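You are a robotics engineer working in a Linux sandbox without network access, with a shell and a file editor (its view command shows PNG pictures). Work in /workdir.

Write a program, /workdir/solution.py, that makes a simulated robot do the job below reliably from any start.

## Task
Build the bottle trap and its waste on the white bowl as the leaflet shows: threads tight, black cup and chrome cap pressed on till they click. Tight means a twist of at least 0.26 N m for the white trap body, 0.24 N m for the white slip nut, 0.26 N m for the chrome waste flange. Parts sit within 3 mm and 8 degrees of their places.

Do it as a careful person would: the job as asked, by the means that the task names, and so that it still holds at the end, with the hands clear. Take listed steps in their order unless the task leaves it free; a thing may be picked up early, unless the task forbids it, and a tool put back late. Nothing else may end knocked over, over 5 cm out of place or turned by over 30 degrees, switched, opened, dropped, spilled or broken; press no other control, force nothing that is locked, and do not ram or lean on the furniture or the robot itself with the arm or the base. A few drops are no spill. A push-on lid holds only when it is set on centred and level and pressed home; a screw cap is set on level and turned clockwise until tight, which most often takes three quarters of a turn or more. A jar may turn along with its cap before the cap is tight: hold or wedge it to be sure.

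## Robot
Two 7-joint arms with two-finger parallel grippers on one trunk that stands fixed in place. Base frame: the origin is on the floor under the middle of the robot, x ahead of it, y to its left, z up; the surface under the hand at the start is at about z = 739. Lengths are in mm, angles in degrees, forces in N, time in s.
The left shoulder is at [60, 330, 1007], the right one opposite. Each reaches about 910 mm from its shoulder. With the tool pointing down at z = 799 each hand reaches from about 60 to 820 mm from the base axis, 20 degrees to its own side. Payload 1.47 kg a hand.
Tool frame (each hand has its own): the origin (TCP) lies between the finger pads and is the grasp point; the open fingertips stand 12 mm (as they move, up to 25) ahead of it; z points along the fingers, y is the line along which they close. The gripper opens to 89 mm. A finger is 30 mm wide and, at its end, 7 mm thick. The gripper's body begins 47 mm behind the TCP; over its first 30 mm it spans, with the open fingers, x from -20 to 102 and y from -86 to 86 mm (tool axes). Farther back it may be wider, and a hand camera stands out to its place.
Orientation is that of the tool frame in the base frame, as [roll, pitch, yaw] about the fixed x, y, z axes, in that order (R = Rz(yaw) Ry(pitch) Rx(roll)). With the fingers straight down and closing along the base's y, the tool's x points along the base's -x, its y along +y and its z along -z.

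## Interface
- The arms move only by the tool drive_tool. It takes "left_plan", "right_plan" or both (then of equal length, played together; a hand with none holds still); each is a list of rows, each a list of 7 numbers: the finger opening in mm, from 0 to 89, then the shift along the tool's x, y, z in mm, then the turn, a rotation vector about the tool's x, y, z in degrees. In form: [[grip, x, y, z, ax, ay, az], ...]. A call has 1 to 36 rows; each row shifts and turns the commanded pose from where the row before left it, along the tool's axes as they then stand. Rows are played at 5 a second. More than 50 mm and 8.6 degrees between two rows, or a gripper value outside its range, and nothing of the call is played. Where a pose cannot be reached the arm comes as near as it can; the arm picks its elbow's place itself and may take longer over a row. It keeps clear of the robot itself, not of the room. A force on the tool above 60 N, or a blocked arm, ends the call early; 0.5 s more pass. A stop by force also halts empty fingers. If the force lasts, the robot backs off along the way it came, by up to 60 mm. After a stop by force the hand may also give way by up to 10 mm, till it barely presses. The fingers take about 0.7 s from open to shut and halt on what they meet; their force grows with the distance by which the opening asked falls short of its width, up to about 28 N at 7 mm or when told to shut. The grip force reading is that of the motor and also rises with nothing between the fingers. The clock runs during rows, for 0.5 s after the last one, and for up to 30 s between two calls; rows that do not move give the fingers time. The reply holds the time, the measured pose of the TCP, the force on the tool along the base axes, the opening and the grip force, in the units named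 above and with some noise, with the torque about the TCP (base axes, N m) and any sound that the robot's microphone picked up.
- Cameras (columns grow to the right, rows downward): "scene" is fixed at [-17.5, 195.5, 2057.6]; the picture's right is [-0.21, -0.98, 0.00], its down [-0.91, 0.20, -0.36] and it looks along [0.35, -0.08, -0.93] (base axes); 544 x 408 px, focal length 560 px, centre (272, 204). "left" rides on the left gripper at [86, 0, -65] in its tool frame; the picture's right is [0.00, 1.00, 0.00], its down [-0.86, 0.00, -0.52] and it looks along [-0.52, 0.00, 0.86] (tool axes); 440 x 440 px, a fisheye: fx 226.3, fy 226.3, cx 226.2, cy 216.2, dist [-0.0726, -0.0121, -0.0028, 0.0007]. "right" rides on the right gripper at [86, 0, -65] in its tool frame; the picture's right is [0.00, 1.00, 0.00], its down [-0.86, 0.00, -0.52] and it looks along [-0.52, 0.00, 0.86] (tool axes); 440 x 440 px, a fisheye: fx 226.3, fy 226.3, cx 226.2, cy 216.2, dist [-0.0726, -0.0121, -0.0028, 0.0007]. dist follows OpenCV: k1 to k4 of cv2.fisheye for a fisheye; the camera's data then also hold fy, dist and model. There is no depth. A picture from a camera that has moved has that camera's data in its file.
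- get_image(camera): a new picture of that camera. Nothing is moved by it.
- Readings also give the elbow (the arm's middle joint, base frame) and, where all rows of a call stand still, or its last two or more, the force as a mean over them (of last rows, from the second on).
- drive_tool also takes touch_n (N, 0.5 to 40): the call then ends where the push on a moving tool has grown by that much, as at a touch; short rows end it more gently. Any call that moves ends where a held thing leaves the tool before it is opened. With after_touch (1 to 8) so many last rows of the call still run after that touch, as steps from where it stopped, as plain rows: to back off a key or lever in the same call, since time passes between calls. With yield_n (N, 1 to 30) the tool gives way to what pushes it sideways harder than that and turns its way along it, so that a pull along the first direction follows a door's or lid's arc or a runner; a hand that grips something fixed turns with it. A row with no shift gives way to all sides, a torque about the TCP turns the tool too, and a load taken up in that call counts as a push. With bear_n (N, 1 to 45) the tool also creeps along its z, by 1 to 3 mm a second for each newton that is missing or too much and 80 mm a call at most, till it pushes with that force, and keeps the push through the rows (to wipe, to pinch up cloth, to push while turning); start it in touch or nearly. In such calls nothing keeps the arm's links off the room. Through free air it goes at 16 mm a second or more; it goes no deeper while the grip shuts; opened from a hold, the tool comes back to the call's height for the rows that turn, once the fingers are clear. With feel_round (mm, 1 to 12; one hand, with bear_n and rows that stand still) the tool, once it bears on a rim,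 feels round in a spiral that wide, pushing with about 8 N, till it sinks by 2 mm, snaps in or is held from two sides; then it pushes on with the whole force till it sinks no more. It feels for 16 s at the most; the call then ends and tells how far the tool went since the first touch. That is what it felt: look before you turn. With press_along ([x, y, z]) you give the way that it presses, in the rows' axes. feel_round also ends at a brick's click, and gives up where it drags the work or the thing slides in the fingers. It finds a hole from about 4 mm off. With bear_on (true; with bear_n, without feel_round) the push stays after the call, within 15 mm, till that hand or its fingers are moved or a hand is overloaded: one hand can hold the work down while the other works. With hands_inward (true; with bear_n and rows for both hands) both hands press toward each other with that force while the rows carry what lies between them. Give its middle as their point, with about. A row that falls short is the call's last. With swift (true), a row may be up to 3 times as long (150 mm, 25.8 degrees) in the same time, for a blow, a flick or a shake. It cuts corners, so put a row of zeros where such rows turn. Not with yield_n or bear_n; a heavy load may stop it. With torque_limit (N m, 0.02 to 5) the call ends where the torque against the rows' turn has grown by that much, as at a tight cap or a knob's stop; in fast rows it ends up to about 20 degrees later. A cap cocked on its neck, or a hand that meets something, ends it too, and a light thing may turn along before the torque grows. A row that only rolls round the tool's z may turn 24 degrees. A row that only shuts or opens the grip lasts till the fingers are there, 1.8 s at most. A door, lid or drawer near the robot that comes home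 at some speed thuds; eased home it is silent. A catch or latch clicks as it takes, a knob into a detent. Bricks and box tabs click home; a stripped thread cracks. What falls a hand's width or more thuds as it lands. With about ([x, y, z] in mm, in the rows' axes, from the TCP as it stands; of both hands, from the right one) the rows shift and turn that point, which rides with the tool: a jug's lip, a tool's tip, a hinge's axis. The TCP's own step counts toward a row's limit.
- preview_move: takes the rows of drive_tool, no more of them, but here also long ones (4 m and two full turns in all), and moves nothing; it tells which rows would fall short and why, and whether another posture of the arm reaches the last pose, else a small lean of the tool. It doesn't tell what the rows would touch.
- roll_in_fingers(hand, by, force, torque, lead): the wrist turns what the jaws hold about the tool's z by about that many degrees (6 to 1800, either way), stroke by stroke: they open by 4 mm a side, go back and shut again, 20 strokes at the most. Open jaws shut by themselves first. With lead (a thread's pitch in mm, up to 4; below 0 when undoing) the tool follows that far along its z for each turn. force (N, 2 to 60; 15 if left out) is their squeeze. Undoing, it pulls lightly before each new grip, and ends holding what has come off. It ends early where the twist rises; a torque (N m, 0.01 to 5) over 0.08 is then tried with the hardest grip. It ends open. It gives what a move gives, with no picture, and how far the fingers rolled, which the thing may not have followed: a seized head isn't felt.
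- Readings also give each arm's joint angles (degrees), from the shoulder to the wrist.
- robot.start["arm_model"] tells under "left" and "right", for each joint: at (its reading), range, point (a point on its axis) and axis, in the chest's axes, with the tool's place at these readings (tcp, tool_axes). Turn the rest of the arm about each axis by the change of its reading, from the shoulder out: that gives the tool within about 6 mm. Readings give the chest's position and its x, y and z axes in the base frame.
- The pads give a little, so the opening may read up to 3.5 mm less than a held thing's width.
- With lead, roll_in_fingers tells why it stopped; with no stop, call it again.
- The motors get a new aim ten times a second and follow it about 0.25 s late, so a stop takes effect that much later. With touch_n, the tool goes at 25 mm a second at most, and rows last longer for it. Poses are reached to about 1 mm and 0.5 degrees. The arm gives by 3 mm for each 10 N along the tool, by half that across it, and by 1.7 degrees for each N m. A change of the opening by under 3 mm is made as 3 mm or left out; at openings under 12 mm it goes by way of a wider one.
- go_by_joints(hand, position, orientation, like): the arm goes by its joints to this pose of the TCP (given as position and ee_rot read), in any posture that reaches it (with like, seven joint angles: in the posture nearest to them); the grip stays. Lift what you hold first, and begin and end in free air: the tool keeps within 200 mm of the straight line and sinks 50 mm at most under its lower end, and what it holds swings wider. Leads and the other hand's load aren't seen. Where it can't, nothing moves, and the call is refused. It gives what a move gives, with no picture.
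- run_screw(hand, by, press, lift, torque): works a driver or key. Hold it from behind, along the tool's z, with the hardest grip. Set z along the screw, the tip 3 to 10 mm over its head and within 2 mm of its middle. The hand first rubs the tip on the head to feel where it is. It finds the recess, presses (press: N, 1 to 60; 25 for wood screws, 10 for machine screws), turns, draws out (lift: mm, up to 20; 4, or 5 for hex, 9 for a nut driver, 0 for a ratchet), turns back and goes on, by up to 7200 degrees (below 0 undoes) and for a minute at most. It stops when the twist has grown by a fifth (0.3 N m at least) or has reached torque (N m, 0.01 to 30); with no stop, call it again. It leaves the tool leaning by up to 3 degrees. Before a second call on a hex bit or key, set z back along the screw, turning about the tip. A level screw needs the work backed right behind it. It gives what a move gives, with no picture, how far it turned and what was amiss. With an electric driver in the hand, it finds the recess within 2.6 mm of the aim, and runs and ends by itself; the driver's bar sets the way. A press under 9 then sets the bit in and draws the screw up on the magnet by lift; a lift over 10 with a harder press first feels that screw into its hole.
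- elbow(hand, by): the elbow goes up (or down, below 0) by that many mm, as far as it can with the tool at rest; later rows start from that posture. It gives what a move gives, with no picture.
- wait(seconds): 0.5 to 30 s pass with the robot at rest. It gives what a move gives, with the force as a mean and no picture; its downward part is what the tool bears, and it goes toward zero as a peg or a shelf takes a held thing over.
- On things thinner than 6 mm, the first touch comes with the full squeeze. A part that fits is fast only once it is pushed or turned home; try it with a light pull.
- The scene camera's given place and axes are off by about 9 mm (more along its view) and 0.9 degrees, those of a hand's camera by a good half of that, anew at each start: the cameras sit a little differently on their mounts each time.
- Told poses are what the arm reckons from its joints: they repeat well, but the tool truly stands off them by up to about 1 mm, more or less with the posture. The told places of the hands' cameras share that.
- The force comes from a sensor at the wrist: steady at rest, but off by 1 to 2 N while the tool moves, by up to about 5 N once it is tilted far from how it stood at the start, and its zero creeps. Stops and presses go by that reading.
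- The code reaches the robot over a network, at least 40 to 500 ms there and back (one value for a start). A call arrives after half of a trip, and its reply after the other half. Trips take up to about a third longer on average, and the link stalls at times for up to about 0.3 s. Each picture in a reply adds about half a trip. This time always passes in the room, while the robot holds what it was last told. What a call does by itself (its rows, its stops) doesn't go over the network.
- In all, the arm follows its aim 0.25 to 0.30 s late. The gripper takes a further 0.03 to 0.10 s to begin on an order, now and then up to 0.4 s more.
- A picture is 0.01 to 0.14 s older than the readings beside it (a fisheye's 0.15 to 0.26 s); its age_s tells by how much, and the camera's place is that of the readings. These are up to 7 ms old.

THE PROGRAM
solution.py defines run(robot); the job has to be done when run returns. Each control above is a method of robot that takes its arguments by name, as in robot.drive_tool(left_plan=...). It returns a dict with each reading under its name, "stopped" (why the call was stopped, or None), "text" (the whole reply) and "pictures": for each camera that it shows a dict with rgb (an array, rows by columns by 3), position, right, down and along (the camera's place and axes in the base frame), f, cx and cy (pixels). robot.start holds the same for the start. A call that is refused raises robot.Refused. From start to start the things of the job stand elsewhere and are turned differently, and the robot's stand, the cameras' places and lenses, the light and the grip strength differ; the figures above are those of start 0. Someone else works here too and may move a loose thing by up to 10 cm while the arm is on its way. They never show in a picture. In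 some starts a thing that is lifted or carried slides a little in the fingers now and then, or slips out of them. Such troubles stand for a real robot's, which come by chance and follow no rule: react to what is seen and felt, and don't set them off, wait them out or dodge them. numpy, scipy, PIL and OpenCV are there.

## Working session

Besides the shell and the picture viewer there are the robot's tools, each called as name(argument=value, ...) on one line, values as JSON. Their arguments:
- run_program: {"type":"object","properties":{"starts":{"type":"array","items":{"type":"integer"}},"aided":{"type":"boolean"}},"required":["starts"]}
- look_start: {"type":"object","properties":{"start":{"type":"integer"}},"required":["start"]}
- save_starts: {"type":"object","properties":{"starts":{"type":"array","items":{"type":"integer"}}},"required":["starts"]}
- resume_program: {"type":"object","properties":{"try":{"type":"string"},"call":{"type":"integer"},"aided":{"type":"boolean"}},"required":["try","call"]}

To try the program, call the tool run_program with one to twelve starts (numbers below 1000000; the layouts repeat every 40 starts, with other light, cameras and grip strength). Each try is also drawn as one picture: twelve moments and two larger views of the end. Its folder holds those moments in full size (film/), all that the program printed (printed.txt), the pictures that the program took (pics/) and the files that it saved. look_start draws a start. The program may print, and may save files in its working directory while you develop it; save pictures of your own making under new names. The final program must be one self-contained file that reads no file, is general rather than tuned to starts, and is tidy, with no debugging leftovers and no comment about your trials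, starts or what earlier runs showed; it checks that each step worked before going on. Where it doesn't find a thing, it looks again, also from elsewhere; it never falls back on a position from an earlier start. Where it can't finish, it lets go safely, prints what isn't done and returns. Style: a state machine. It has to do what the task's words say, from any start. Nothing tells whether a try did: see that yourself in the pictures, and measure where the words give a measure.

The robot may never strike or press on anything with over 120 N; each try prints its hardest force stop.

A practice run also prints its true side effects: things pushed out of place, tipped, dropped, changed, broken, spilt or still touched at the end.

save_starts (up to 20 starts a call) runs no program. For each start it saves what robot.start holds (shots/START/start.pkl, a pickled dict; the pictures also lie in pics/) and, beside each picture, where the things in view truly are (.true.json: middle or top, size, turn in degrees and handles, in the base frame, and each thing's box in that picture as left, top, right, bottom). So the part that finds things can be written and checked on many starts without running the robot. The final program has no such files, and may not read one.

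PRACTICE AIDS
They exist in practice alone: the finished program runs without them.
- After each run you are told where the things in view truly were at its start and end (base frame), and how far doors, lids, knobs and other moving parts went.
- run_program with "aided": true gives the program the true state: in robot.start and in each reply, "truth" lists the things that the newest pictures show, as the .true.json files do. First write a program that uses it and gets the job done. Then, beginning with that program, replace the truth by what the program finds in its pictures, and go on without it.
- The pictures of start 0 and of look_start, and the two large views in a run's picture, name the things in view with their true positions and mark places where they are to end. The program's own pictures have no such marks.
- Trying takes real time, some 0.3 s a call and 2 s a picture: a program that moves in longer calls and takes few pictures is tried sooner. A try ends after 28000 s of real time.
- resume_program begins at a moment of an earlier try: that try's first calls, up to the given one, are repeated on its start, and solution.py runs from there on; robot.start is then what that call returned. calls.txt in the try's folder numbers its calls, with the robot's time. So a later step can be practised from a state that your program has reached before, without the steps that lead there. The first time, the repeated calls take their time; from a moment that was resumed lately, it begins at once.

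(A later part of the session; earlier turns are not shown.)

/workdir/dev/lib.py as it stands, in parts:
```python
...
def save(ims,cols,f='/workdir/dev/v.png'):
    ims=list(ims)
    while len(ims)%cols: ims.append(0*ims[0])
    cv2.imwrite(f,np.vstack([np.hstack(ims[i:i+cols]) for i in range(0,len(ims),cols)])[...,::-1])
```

run_program(starts=[3036,3037,3038,3039,4029,4032,4010,4013,4017,4020,4022,4028], aided=false)

```text
start 3036: the program ran to its end; ended at 1284 s after 670 calls; force stops 0; side effects: none; picture: runs/077_start3036/film.png
truly, at the start (base frame, mm): green bowl seal middle [380.0, 42.0, 754.0], turned -124.0 degrees; grey inlet pipe middle [655.0, -38.0, 797.0], turned 39.0 degrees; blue cone washer middle [385.0, 238.0, 754.0], turned 23.0 degrees; yellow basin gasket middle [663.0, -157.0, 755.0], turned -56.0 degrees; teal hair catcher middle [543.0, -197.0, 771.0], turned 91.0 degrees; white trap body middle [517.0, 320.0, 770.0], turned -127.0 degrees; white slip nut middle [496.0, 1.0, 759.0], turned -67.0 degrees; black waste cup middle [572.0, -128.0, 772.0], turned 9.0 degrees; chrome waste flange middle [438.0, -123.0, 765.0], turned -49.0 degrees; chrome waste cap middle [572.0, -301.0, 758.0], turned 69.0 degrees; white trap bowl middle [578.0, -1.0, 777.0], turned -85.0 degrees; trap parts board middle [534.0, -5.0, 753.0], turned -85.0 degrees
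truly, at the end (base frame, mm): grey inlet pipe middle [578.0, -1.0, 894.0], turned -90.0 degrees; yellow basin gasket middle [578.0, -1.0, 971.0], turned -8.0 degrees; teal hair catcher middle [578.0, -1.0, 976.0], turned 136.0 degrees; white trap body middle [579.0, -15.0, 835.0], turned -84.0 degrees; white slip nut middle [578.0, -1.0, 877.0], turned 158.0 degrees; black waste cup middle [578.0, -1.0, 947.0], turned -6.0 degrees; chrome waste flange middle [578.0, -1.0, 967.0], turned -86.0 degrees; chrome waste cap middle [578.0, -1.0, 997.0], turned 129.0 degrees
The bottle trap is built.

start 3037: the program ran to its end; ended at 1372 s after 695 calls; force stops 0; side effects: none; picture: runs/077_start3037/film.png
truly, at the start (base frame, mm): green bowl seal middle [548.0, 54.0, 754.0], turned -17.0 degrees; grey inlet pipe middle [486.0, -41.0, 797.0], turned -159.0 degrees; blue cone washer middle [440.0, 205.0, 754.0], turned 153.0 degrees; yellow basin gasket middle [514.0, -322.0, 755.0], turned -94.0 degrees; teal hair catcher middle [462.0, -232.0, 771.0], turned -74.0 degrees; white trap body middle [672.0, 262.0, 775.0], turned 163.0 degrees; white slip nut middle [352.0, -46.0, 757.0], turned -156.0 degrees; black waste cup middle [417.0, 87.0, 772.0], turned -69.0 degrees; chrome waste flange middle [419.0, -143.0, 765.0], turned -94.0 degrees; chrome waste cap middle [421.0, -321.0, 759.0], turned -176.0 degrees; white trap bowl middle [556.0, -42.0, 777.0], turned -94.0 degrees; trap parts board middle [511.0, -39.0, 753.0], turned -94.0 degrees; trap leaflet middle [815.0, -95.0, 873.0], turned -95.0 degrees
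truly, at the end (base frame, mm): grey inlet pipe middle [555.0, -42.0, 895.0], turned 79.0 degrees; blue cone washer middle [556.0, -42.0, 879.0], turned 44.0 degrees; yellow basin gasket middle [555.0, -42.0, 972.0], turned -35.0 degrees; teal hair catcher middle [556.0, -42.0, 976.0], turned -28.0 degrees; white trap body middle [555.0, -56.0, 835.0], turned -92.0 degrees; white slip nut middle [556.0, -43.0, 877.0], turned -16.0 degrees; black waste cup middle [555.0, -42.0, 947.0], turned -68.0 degrees; chrome waste flange middle [555.0, -42.0, 967.0], turned -167.0 degrees; chrome waste cap middle [556.0, -42.0, 998.0], turned -176.0 degrees
The bottle trap is built.

start 3038: the program ran to its end; ended at 1228 s after 677 calls; force stops 0; side effects: none; picture: runs/077_start3038/film.png
truly, at the start (base frame, mm): green bowl seal middle [486.0, 176.0, 748.0], turned 14.0 degrees; grey inlet pipe middle [568.0, 103.0, 791.0], turned -68.0 degrees; blue cone washer middle [586.0, 191.0, 748.0], turned -144.0 degrees; yellow basin gasket middle [529.0, -231.0, 749.0], turned 135.0 degrees; teal hair catcher middle [367.0, -224.0, 765.0], turned -34.0 degrees; white trap body middle [455.0, 370.0, 770.0], turned 177.0 degrees; white slip nut middle [302.0, -217.0, 753.0], turned 3.0 degrees; black waste cup middle [562.0, -65.0, 766.0], turned -5.0 degrees; chrome waste flange middle [374.0, -87.0, 759.0], turned 102.0 degrees; chrome waste cap middle [428.0, -213.0, 753.0], turned -92.0 degrees; white trap bowl middle [493.0, 50.0, 771.0], turned -92.0 degrees; trap parts board middle [448.0, 52.0, 747.0], turned -92.0 degrees; trap leaflet middle [756.0, 0.0, 867.0], turned -91.0 degrees
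truly, at the end (base frame, mm): grey inlet pipe middle [492.0, 56.0, 889.0], turned -105.0 degrees; yellow basin gasket middle [492.0, 56.0, 966.0], turned 138.0 degrees; white trap body middle [492.0, 41.0, 829.0], turned -91.0 degrees; white slip nut middle [493.0, 55.0, 871.0], turned -35.0 degrees; black waste cup middle [492.0, 56.0, 941.0], turned -38.0 degrees; chrome waste flange middle [492.0, 56.0, 961.0], turned 104.0 degrees; chrome waste cap middle [493.0, 55.0, 991.0], turned -32.0 degrees
The bottle trap is built.

start 3039: the program ran to its end; ended at 1396 s after 688 calls; force stops 0; side effects: none; picture: runs/077_start3039/film.png
truly, at the start (base frame, mm): green bowl seal middle [359.0, 184.0, 755.0], turned 54.0 degrees; grey inlet pipe middle [550.0, 118.0, 798.0], turned -163.0 degrees; blue cone washer middle [355.0, 315.0, 755.0], turned 112.0 degrees; yellow basin gasket middle [519.0, -295.0, 747.0], turned -133.0 degrees; teal hair catcher middle [444.0, -123.0, 773.0], turned -16.0 degrees; white trap body middle [501.0, 349.0, 775.0], turned 30.0 degrees; white slip nut middle [364.0, -27.0, 761.0], turned -164.0 degrees; black waste cup middle [612.0, -182.0, 774.0], turned 45.0 degrees; chrome waste flange middle [454.0, -53.0, 767.0], turned -111.0 degrees; chrome waste cap middle [480.0, -206.0, 760.0], turned -91.0 degrees; white trap bowl middle [540.0, 58.0, 779.0], turned -91.0 degrees; trap parts board middle [495.0, 59.0, 754.0], turned -91.0 degrees; trap leaflet middle [813.0, 47.0, 875.0], turned -87.0 degrees
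truly, at the end (base frame, mm): grey inlet pipe middle [539.0, 60.0, 896.0], turned 130.0 degrees; yellow basin gasket middle [539.0, 60.0, 973.0], turned -61.0 degrees; white trap body middle [539.0, 46.0, 837.0], turned -90.0 degrees; white slip nut middle [539.0, 60.0, 879.0], turned 159.0 degrees; black waste cup middle [539.0, 60.0, 949.0], turned 87.0 degrees; chrome waste flange middle [539.0, 60.0, 969.0], turned -111.0 degrees; chrome waste cap middle [539.0, 61.0, 999.0], turned -46.0 degrees
The bottle trap is built.

start 4029: the program ran to its end; ended at 1569 s after 850 calls; force stops 0; side effects: none; picture: runs/077_start4029/film.png
truly, at the start (base frame, mm): green bowl seal middle [339.0, 40.0, 746.0], turned 179.0 degrees; grey inlet pipe middle [256.0, 174.0, 780.0], turned 90.0 degrees; blue cone washer middle [419.0, 255.0, 746.0], turned 115.0 degrees; yellow basin gasket middle [523.0, -23.0, 747.0], turned -90.0 degrees; teal hair catcher middle [444.0, -109.0, 763.0], turned -89.0 degrees; white trap body middle [485.0, 408.0, 762.0], turned 158.0 degrees; white slip nut middle [440.0, -13.0, 751.0], turned -114.0 degrees; black waste cup middle [535.0, -208.0, 764.0], turned -122.0 degrees; chrome waste flange middle [353.0, -43.0, 757.0], turned -86.0 degrees; chrome waste cap middle [379.0, -146.0, 751.0], turned 15.0 degrees; white trap bowl middle [476.0, 75.0, 769.0], turned -86.0 degrees; trap parts board middle [432.0, 72.0, 745.0], turned -86.0 degrees; trap leaflet middle [752.0, 66.0, 865.0], turned -86.0 degrees
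truly, at the end (base frame, mm): grey inlet pipe middle [476.0, 77.0, 889.0], turned 79.0 degrees; yellow basin gasket middle [476.0, 77.0, 966.0], turned -135.0 degrees; white trap body middle [477.0, 63.0, 829.0], turned -88.0 degrees; white slip nut middle [476.0, 77.0, 871.0], turned -90.0 degrees; black waste cup middle [476.0, 77.0, 941.0], turned -120.0 degrees; chrome waste flange middle [476.0, 77.0, 961.0], turned -113.0 degrees; chrome waste cap middle [476.0, 77.0, 992.0], turned 14.0 degrees
SET_ON: the green bowl seal is no longer seen at its place
CHECK: the black waste cup isn't seen at its place
CHECK: the black waste cup isn't seen at its place
CHECK: the black waste cup isn't seen at its place
CHECK: the yellow basin gasket isn't seen at its place
PRESS: the yellow basin gasket stands 2.2 mm off its place
GRASP: the fingers have missed the chrome waste flange
LOCATE: the chrome waste flange has moved
The bottle trap is built.

start 4032: the program ran to its end; ended at 1319 s after 662 calls; force stops 0; side effects: none; picture: runs/077_start4032/film.png
truly, at the start (base frame, mm): green bowl seal middle [294.0, -8.0, 745.0], turned -98.0 degrees; grey inlet pipe middle [317.0, 97.0, 788.0], turned -137.0 degrees; blue cone washer middle [378.0, 258.0, 745.0], turned -109.0 degrees; yellow basin gasket middle [312.0, -406.0, 737.0], turned 103.0 degrees; teal hair catcher middle [303.0, -285.0, 763.0], turned -108.0 degrees; white trap body middle [527.0, 280.0, 764.0], turned -37.0 degrees; white slip nut middle [240.0, -134.0, 748.0], turned -104.0 degrees; black waste cup middle [500.0, -120.0, 764.0], turned 65.0 degrees; chrome waste flange middle [393.0, -174.0, 757.0], turned -13.0 degrees; chrome waste cap middle [412.0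, -284.0, 750.0], turned 99.0 degrees; white trap bowl middle [448.0, -19.0, 769.0], turned -91.0 degrees; trap parts board middle [403.0, -19.0, 744.0], turned -91.0 degrees; trap leaflet middle [721.0, -38.0, 864.0], turned -85.0 degrees
truly, at the end (base frame, mm): grey inlet pipe middle [448.0, -21.0, 886.0], turned 88.0 degrees; yellow basin gasket middle [447.0, -21.0, 963.0], turned 143.0 degrees; teal hair catcher middle [448.0, -21.0, 968.0], turned -49.0 degrees; white trap body middle [448.0, -35.0, 827.0], turned -90.0 degrees; white slip nut middle [448.0, -21.0, 869.0], turned 38.0 degrees; black waste cup middle [448.0, -21.0, 939.0], turned 110.0 degrees; chrome waste flange middle [448.0, -21.0, 959.0], turned -40.0 degrees; chrome waste cap middle [448.0, -21.0, 989.0], turned 97.0 degrees
The bottle trap is built.

start 4010: the program ran to its end; ended at 1166 s after 698 calls; force stops 0; side effects: none; picture: runs/077_start4010/film.png
truly, at the start (base frame, mm): green bowl seal middle [328.0, 117.0, 751.0], turned 69.0 degrees; grey inlet pipe middle [600.0, 167.0, 795.0], turned -99.0 degrees; blue cone washer middle [442.0, 259.0, 752.0], turned 179.0 degrees; yellow basin gasket middle [573.0, -156.0, 753.0], turned 115.0 degrees; teal hair catcher middle [366.0, -62.0, 770.0], turned 105.0 degrees; white trap body middle [461.0, 351.0, 772.0], turned 19.0 degrees; white slip nut middle [349.0, 32.0, 758.0], turned -30.0 degrees; black waste cup middle [319.0, -175.0, 771.0], turned -8.0 degrees; chrome waste flange middle [469.0, -54.0, 764.0], turned 104.0 degrees; chrome waste cap middle [400.0, -184.0, 757.0], turned 30.0 degrees; white trap bowl middle [523.0, 58.0, 776.0], turned -95.0 degrees; trap parts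 board middle [479.0, 61.0, 751.0], turned -95.0 degrees; trap leaflet middle [790.0, 15.0, 871.0], turned -96.0 degrees
truly, at the end (base frame, mm): grey inlet pipe middle [524.0, 59.0, 893.0], turned -161.0 degrees; yellow basin gasket middle [524.0, 59.0, 970.0], turned 179.0 degrees; white trap body middle [523.0, 45.0, 834.0], turned -95.0 degrees; white slip nut middle [524.0, 59.0, 876.0], turned -116.0 degrees; black waste cup middle [524.0, 59.0, 946.0], turned -7.0 degrees; chrome waste flange middle [523.0, 59.0, 965.0], turned 64.0 degrees; chrome waste cap middle [524.0, 59.0, 996.0], turned 31.0 degrees
LOCATE: the chrome waste flange has moved
The bottle trap is built.

start 4013: the program ran to its end; ended at 1147 s after 668 calls; force stops 0; side effects: none; picture: runs/077_start4013/film.png
truly, at the start (base frame, mm): green bowl seal middle [306.0, -30.0, 756.0], turned 108.0 degrees; grey inlet pipe middle [365.0, 77.0, 802.0], turned -71.0 degrees; blue cone washer middle [534.0, 114.0, 759.0], turned -103.0 degrees; yellow basin gasket middle [325.0, -286.0, 759.0], turned 164.0 degrees; teal hair catcher middle [478.0, -230.0, 776.0], turned 127.0 degrees; white trap body middle [576.0, 268.0, 778.0], turned -119.0 degrees; white slip nut middle [394.0, -45.0, 764.0], turned 77.0 degrees; black waste cup middle [582.0, -159.0, 777.0], turned -43.0 degrees; chrome waste flange middle [387.0, -151.0, 770.0], turned -88.0 degrees; chrome waste cap middle [468.0, -322.0, 763.0], turned -137.0 degrees; white trap bowl middle [512.0, -36.0, 782.0], turned -88.0 degrees; trap parts board middle [467.0, -38.0, 758.0], turned -88.0 degrees; trap leaflet middle [787.0, -43.0, 878.0], turned -79.0 degrees
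truly, at the end (base frame, mm): grey inlet pipe middle [512.0, -36.0, 900.0], turned 139.0 degrees; yellow basin gasket middle [512.0, -36.0, 977.0], turned -127.0 degrees; teal hair catcher middle [512.0, -36.0, 981.0], turned 175.0 degrees; white trap body middle [511.0, -50.0, 840.0], turned -92.0 degrees; white slip nut middle [512.0, -36.0, 882.0], turned -110.0 degrees; black waste cup middle [512.0, -36.0, 952.0], turned -18.0 degrees; chrome waste flange middle [512.0, -36.0, 972.0], turned -93.0 degrees; chrome waste cap middle [512.0, -36.0, 1003.0], turned -76.0 degrees
The bottle trap is built.

start 4017: the program ran to its end; ended at 1171 s after 685 calls; force stops 0; side effects: none; picture: runs/077_start4017/film.png
truly, at the start (base frame, mm): green bowl seal middle [295.0, -3.0, 752.0], turned 179.0 degrees; grey inlet pipe middle [578.0, -67.0, 798.0], turned -52.0 degrees; blue cone washer middle [486.0, 218.0, 755.0], turned 39.0 degrees; yellow basin gasket middle [362.0, -347.0, 756.0], turned -55.0 degrees; teal hair catcher middle [342.0, -262.0, 773.0], turned -2.0 degrees; white trap body middle [481.0, 102.0, 775.0], turned -97.0 degrees; white slip nut middle [420.0, -26.0, 761.0], turned -6.0 degrees; black waste cup middle [520.0, -152.0, 774.0], turned 34.0 degrees; chrome waste flange middle [392.0, -184.0, 767.0], turned 155.0 degrees; chrome waste cap middle [445.0, -328.0, 760.0], turned 10.0 degrees; white trap bowl middle [500.0, -45.0, 779.0], turned -91.0 degrees; trap parts board middle [455.0, -45.0, 754.0], turned -91.0 degrees
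truly, at the end (base frame, mm): grey inlet pipe middle [499.0, -46.0, 896.0], turned -144.0 degrees; yellow basin gasket middle [499.0, -46.0, 973.0], turned 5.0 degrees; teal hair catcher middle [500.0, -46.0, 978.0], turned 42.0 degrees; white trap body middle [499.0, -60.0, 837.0], turned -90.0 degrees; white slip nut middle [499.0, -46.0, 879.0], turned 123.0 degrees; black waste cup middle [499.0, -46.0, 949.0], turned 107.0 degrees; chrome waste flange middle [499.0, -46.0, 969.0], turned 157.0 degrees; chrome waste cap middle [500.0, -46.0, 999.0], turned 9.0 degrees
The bottle trap is built.

start 4020: the program ran to its end; ended at 1197 s after 708 calls; force stops 0; side effects: none; picture: runs/077_start4020/film.png
truly, at the start (base frame, mm): green bowl seal middle [382.0, 3.0, 763.0], turned -48.0 degrees; grey inlet pipe middle [497.0, 84.0, 806.0], turned -99.0 degrees; blue cone washer middle [399.0, 312.0, 763.0], turned -5.0 degrees; yellow basin gasket middle [557.0, -210.0, 764.0], turned 107.0 degrees; teal hair catcher middle [454.0, -231.0, 780.0], turned -159.0 degrees; white trap body middle [510.0, 292.0, 783.0], turned 0.0 degrees; white slip nut middle [468.0, 0.0, 768.0], turned -120.0 degrees; black waste cup middle [560.0, -30.0, 781.0], turned -152.0 degrees; chrome waste flange middle [492.0, -115.0, 774.0], turned -118.0 degrees; chrome waste cap middle [377.0, -190.0, 767.0], turned -114.0 degrees; white trap bowl middle [555.0, 53.0, 786.0], turned -95.0 degrees; trap parts board middle [510.0, 57.0, 762.0], turned -95.0 degrees
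truly, at the end (base frame, mm): grey inlet pipe middle [554.0, 53.0, 904.0], turned -70.0 degrees; yellow basin gasket middle [554.0, 53.0, 981.0], turned 113.0 degrees; white trap body middle [553.0, 40.0, 844.0], turned -95.0 degrees; white slip nut middle [554.0, 53.0, 886.0], turned -177.0 degrees; black waste cup middle [554.0, 53.0, 956.0], turned -166.0 degrees; chrome waste flange middle [554.0, 53.0, 976.0], turned -117.0 degrees; chrome waste cap middle [554.0, 54.0, 1006.0], turned -107.0 degrees
The bottle trap is built.

start 4022: the program ran to its end; ended at 2145 s after 1296 calls; force stops 0; side effects: none; picture: runs/077_start4022/film.png
truly, at the start (base frame, mm): green bowl seal middle [310.0, -40.0, 762.0], turned 36.0 degrees; grey inlet pipe middle [574.0, -27.0, 805.0], turned -163.0 degrees; blue cone washer middle [407.0, 235.0, 762.0], turned -15.0 degrees; yellow basin gasket middle [512.0, -402.0, 762.0], turned -178.0 degrees; teal hair catcher middle [448.0, -198.0, 780.0], turned -137.0 degrees; white trap body middle [523.0, 214.0, 782.0], turned -179.0 degrees; white slip nut middle [423.0, -105.0, 768.0], turned -156.0 degrees; black waste cup middle [538.0, -156.0, 781.0], turned -124.0 degrees; chrome waste flange middle [375.0, -199.0, 774.0], turned -85.0 degrees; chrome waste cap middle [441.0, -269.0, 767.0], turned -71.0 degrees; white trap bowl middle [494.0, -77.0, 786.0], turned -85.0 degrees; trap parts board middle [449.0, -82.0, 761.0], turned -85.0 degrees
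truly, at the end (base frame, mm): grey inlet pipe middle [494.0, -80.0, 903.0], turned 71.0 degrees; yellow basin gasket middle [494.0, -80.0, 980.0], turned -72.0 degrees; teal hair catcher middle [495.0, -80.0, 985.0], turned -111.0 degrees; white trap body middle [496.0, -93.0, 844.0], turned -81.0 degrees; white slip nut middle [494.0, -80.0, 886.0], turned 57.0 degrees; black waste cup middle [494.0, -80.0, 956.0], turned -62.0 degrees; chrome waste flange middle [494.0, -80.0, 976.0], turned -139.0 degrees; chrome waste cap middle [436.0, -54.0, 767.0], turned 143.0 degrees
GRASP: the teal hair catcher has slipped out
SET_ON: the chrome waste cap has slipped out
GRASP: there is no way to take the chrome waste cap
GRASP: there is no way to take the chrome waste cap
GRASP: there is no way to take the chrome waste cap
GRASP: there is no way to take the chrome waste cap
GRASP: there is no way to take the chrome waste cap
GRASP: there is no way to take the chrome waste cap
GRASP: there is no way to take the chrome waste cap
Not done, not built in: chrome waste cap.

start 4028: the program ran to its end; ended at 1601 s after 723 calls; force stops 0; side effects: none; picture: runs/077_start4028/film.png
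truly, at the start (base frame, mm): green bowl seal middle [577.0, 76.0, 749.0], turned -95.0 degrees; grey inlet pipe middle [683.0, 59.0, 792.0], turned 47.0 degrees; blue cone washer middle [547.0, 265.0, 749.0], turned -56.0 degrees; yellow basin gasket middle [661.0, -335.0, 750.0], turned 42.0 degrees; teal hair catcher middle [603.0, -241.0, 767.0], turned -95.0 degrees; white trap body middle [698.0, 200.0, 769.0], turned -63.0 degrees; white slip nut middle [493.0, -194.0, 755.0], turned -104.0 degrees; black waste cup middle [761.0, 66.0, 768.0], turned -167.0 degrees; chrome waste flange middle [586.0, -146.0, 761.0], turned -116.0 degrees; chrome waste cap middle [550.0, -315.0, 754.0], turned 121.0 degrees; white trap bowl middle [673.0, -34.0, 773.0], turned -96.0 degrees; trap parts board middle [628.0, -29.0, 748.0], turned -96.0 degrees
truly, at the end (base frame, mm): grey inlet pipe middle [672.0, -34.0, 890.0], turned -79.0 degrees; yellow basin gasket middle [672.0, -33.0, 967.0], turned 41.0 degrees; teal hair catcher middle [672.0, -33.0, 972.0], turned -126.0 degrees; white trap body middle [671.0, -47.0, 831.0], turned -94.0 degrees; white slip nut middle [672.0, -33.0, 873.0], turned 19.0 degrees; black waste cup middle [672.0, -34.0, 943.0], turned -168.0 degrees; chrome waste flange middle [672.0, -34.0, 963.0], turned 157.0 degrees; chrome waste cap middle [672.0, -33.0, 993.0], turned 90.0 degrees
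The bottle trap is built.
```

```bash
cd /workdir; ls; wc solution.py; cat src/*.py | diff - solution.py | head; ls runs | grep 077; python3 -m py_compile solution.py && echo ok; grep -n -i -E "open\(|pickle|truth|debug|imwrite|\.save\(|start [0-9]|trial" solution.py | head -20
```

```text
dev
old
pics
runs
shots
solution.py
src
start0
  2212  12692 108429 solution.py
077_start3036
077_start3037
077_start3038
077_start3039
077_start4010
077_start4013
077_start4017
077_start4020
077_start4022
077_start4028
077_start4029
077_start4032
ok
```

View /workdir/runs/077_start4022/film.png

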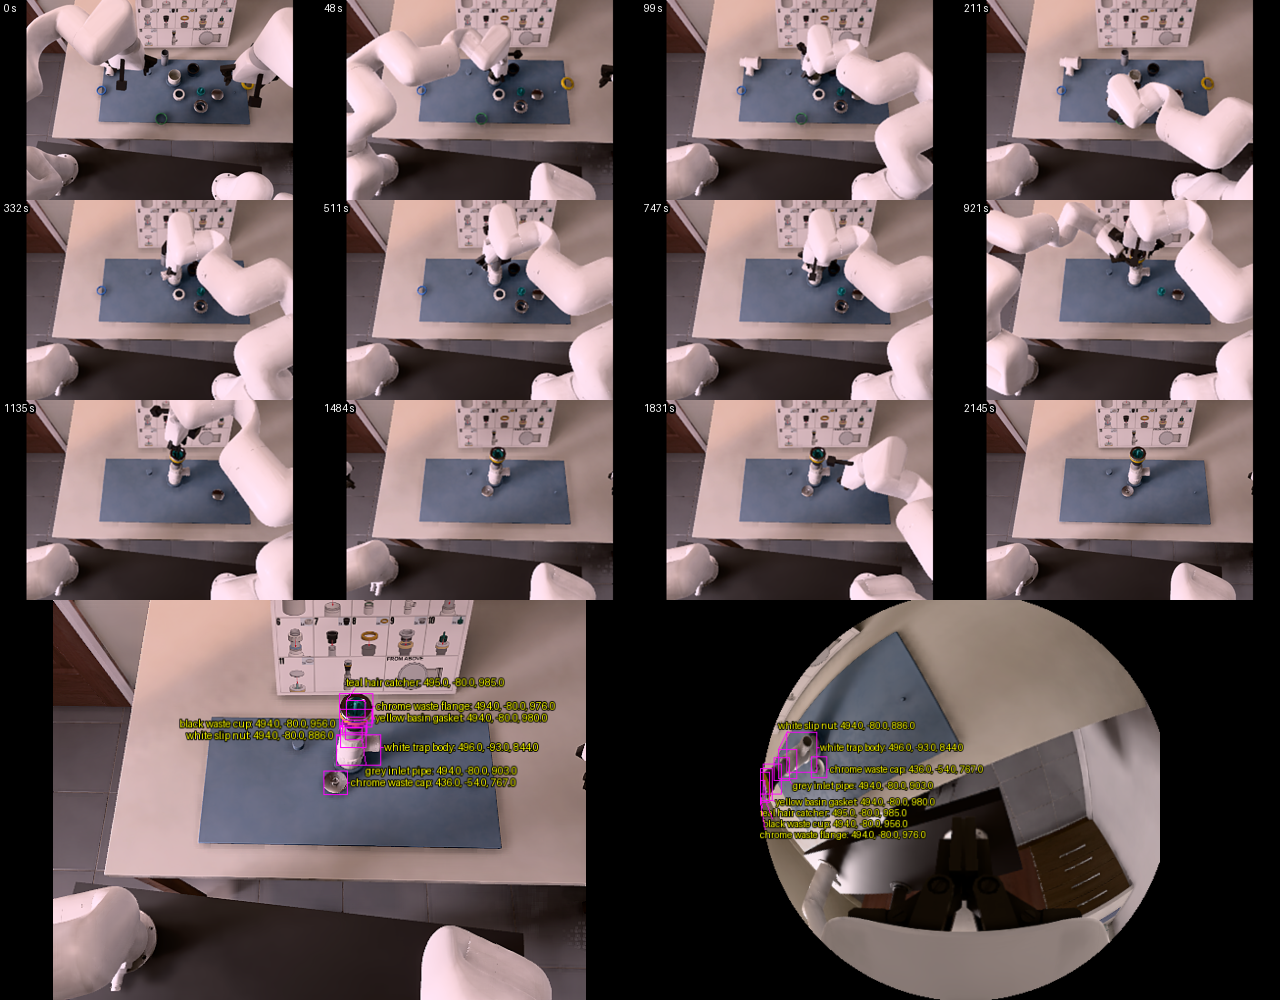

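View /workdir/runs/077_start4029/film.png

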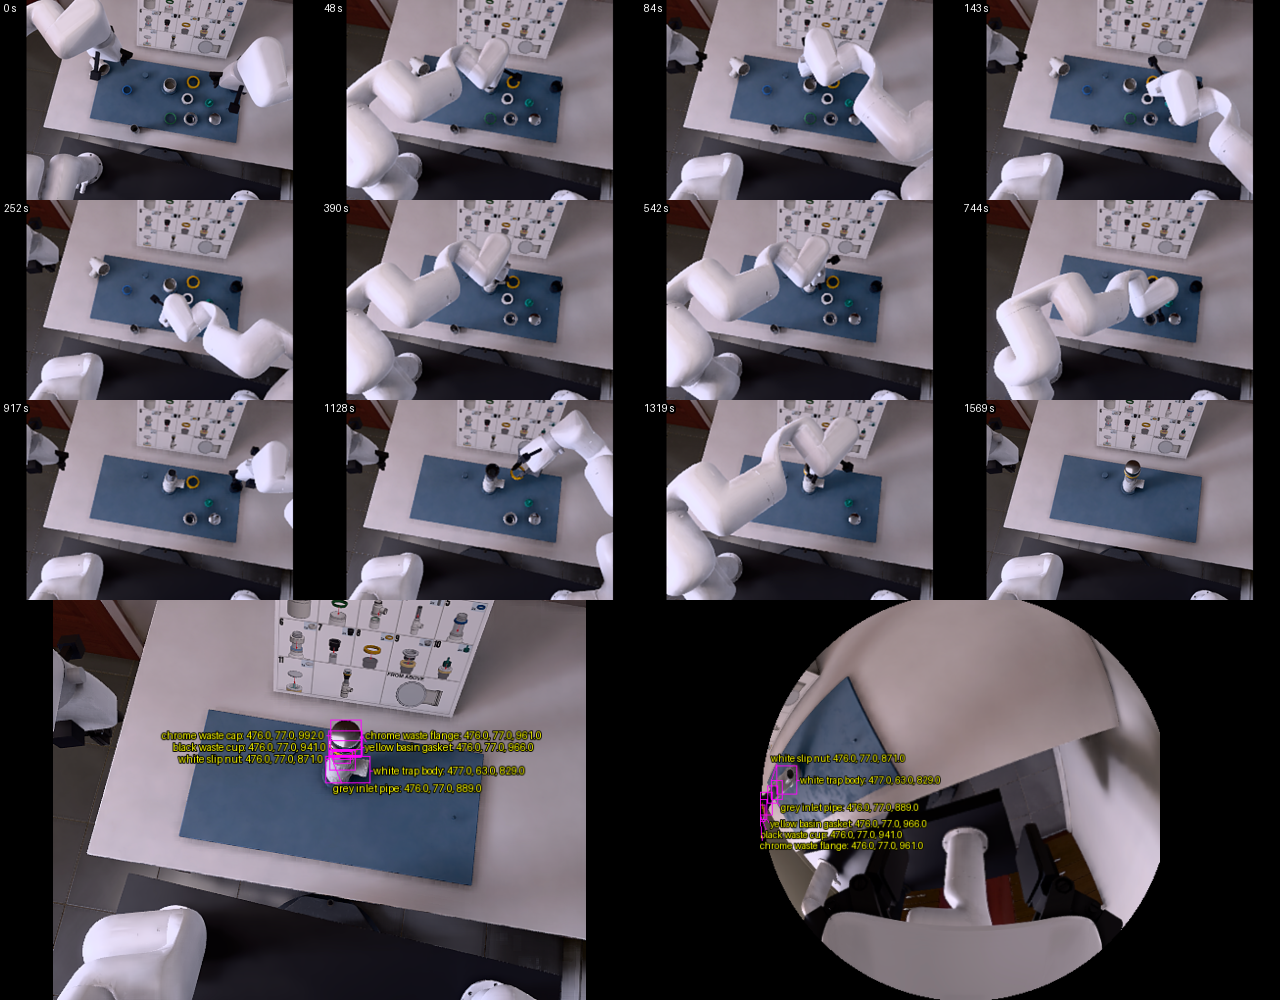

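```bash
cd /workdir; python3 - <<'E'
from PIL import Image, ImageDraw
S=[3036,3037,3038,3039,4029,4032,4010,4013,4017,4020,4022,4028]
W,H=400,340
m=Image.new('RGB',(W*4,H*3))
for i,s in enumerate(S):
    im=Image.open(f'runs/077_start{s}/film.png').convert('RGB').crop((1030,410,1210,563)).resize((W,H),Image.LANCZOS)
    ImageDraw.Draw(im).text((4,4),str(s),fill=(255,255,0))
    m.paste(im,(W*(i%4),H*(i//4)))
m.save('dev/ends077.png')
E
for s in 3036 3037 3038 3039 4029 4032 4010 4013 4017 4020 4022 4028; do echo "== $s"; cut -c1-170 runs/077_start$s/printed.txt | head -40; done; ls runs/077_start3036
```

```text
== 3036
The bottle trap is built.
== 3037
The bottle trap is built.
== 3038
The bottle trap is built.
== 3039
The bottle trap is built.
== 4029
SET_ON: the green bowl seal is no longer seen at its place
CHECK: the black waste cup isn't seen at its place
CHECK: the black waste cup isn't seen at its place
CHECK: the black waste cup isn't seen at its place
CHECK: the yellow basin gasket isn't seen at its place
PRESS: the yellow basin gasket stands 2.2 mm off its place
GRASP: the fingers have missed the chrome waste flange
LOCATE: the chrome waste flange has moved
The bottle trap is built.
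== 4032
The bottle trap is built.
== 4010
LOCATE: the chrome waste flange has moved
The bottle trap is built.
== 4013
The bottle trap is built.
== 4017
The bottle trap is built.
== 4020
The bottle trap is built.
== 4022
GRASP: the teal hair catcher has slipped out
SET_ON: the chrome waste cap has slipped out
GRASP: there is no way to take the chrome waste cap
GRASP: there is no way to take the chrome waste cap
GRASP: there is no way to take the chrome waste cap
GRASP: there is no way to take the chrome waste cap
GRASP: there is no way to take the chrome waste cap
GRASP: there is no way to take the chrome waste cap
GRASP: there is no way to take the chrome waste cap
Not done, not built in: chrome waste cap.
== 4028
The bottle trap is built.
calls.txt
film
film.png
pics
printed.txt
solution.py
```

View /workdir/dev/ends077.png

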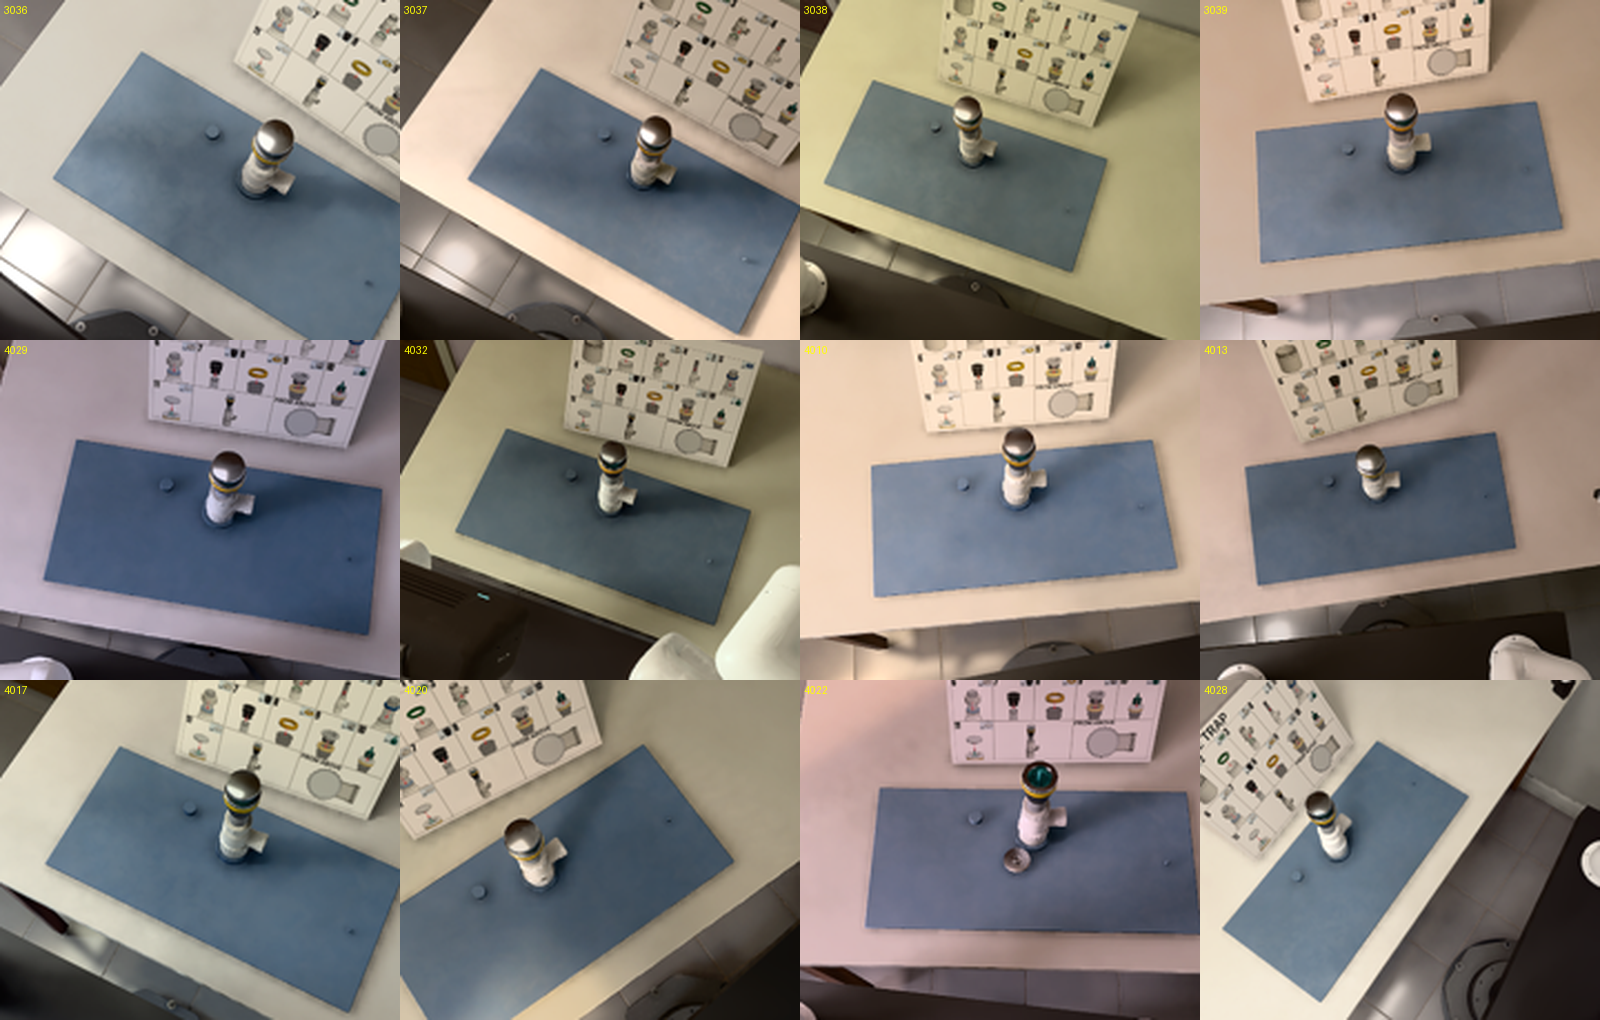

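```bash
cd /workdir; for d in runs/077_*; do cmp solution.py $d/solution.py || echo DIFF $d; done; echo compared; grep -n -i -E "tight|click" solution.py | cut -c1-160 | head -50
```

```text
compared
473:    clicks: bool = False
566:             193.3, 176.4, 174.8, 14, False, with_palm(46), (18, 28, 38, 46, 53, FULL_FORCE), clicks=True),
582:             249.5, 241.3, 239.8, 14, False, from_above(18, 0, 0), (18, 28, 38, 46, 53, FULL_FORCE), clicks=True),
853:    """The robot's controls, with their latest readings and the number of clicks heard."""
856:        self.robot, self.readings, self.clicks = robot, robot.start, 0
865:        self.clicks += any(line.startswith("heard") and ("snap" in line or "click" in line)
1526:        """Tightens in small steps till the twist is ample or the fingers slip; tells if the part is tight."""
1527:        twists, steady, tight = [0, 0], [0], self.part.torque
1528:        while most > 0 and steady[-1] < tight + 0.11 and max(steady[:-6], default=0) < tight + 0.04:
1534:        return max(steady) > tight + 0.02
1808:        self.is_on_stack, self.link.clicks = False, 0
1943:        if part.clicks and not self.link.clicks:
1944:            raise Setback(f"the {part.name} hasn't clicked")
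1961:                if excess < -beyond or (self.link.clicks if part.clicks else was_home and excess < 1.2):
2001:        """Screws the part tight."""
2005:            is_tight = self.screw_body(wrench) if self.part is self.body else self.screw_held(wrench)
2008:        if not is_tight:
2009:            raise Setback(f"the {self.part.name} doesn't get tight")
2036:            is_tight = wrench.nip(12, 32)
2045:        return is_tight
2077:            is_tight = wrench.nip(4, 90)
2082:        return is_tight
```

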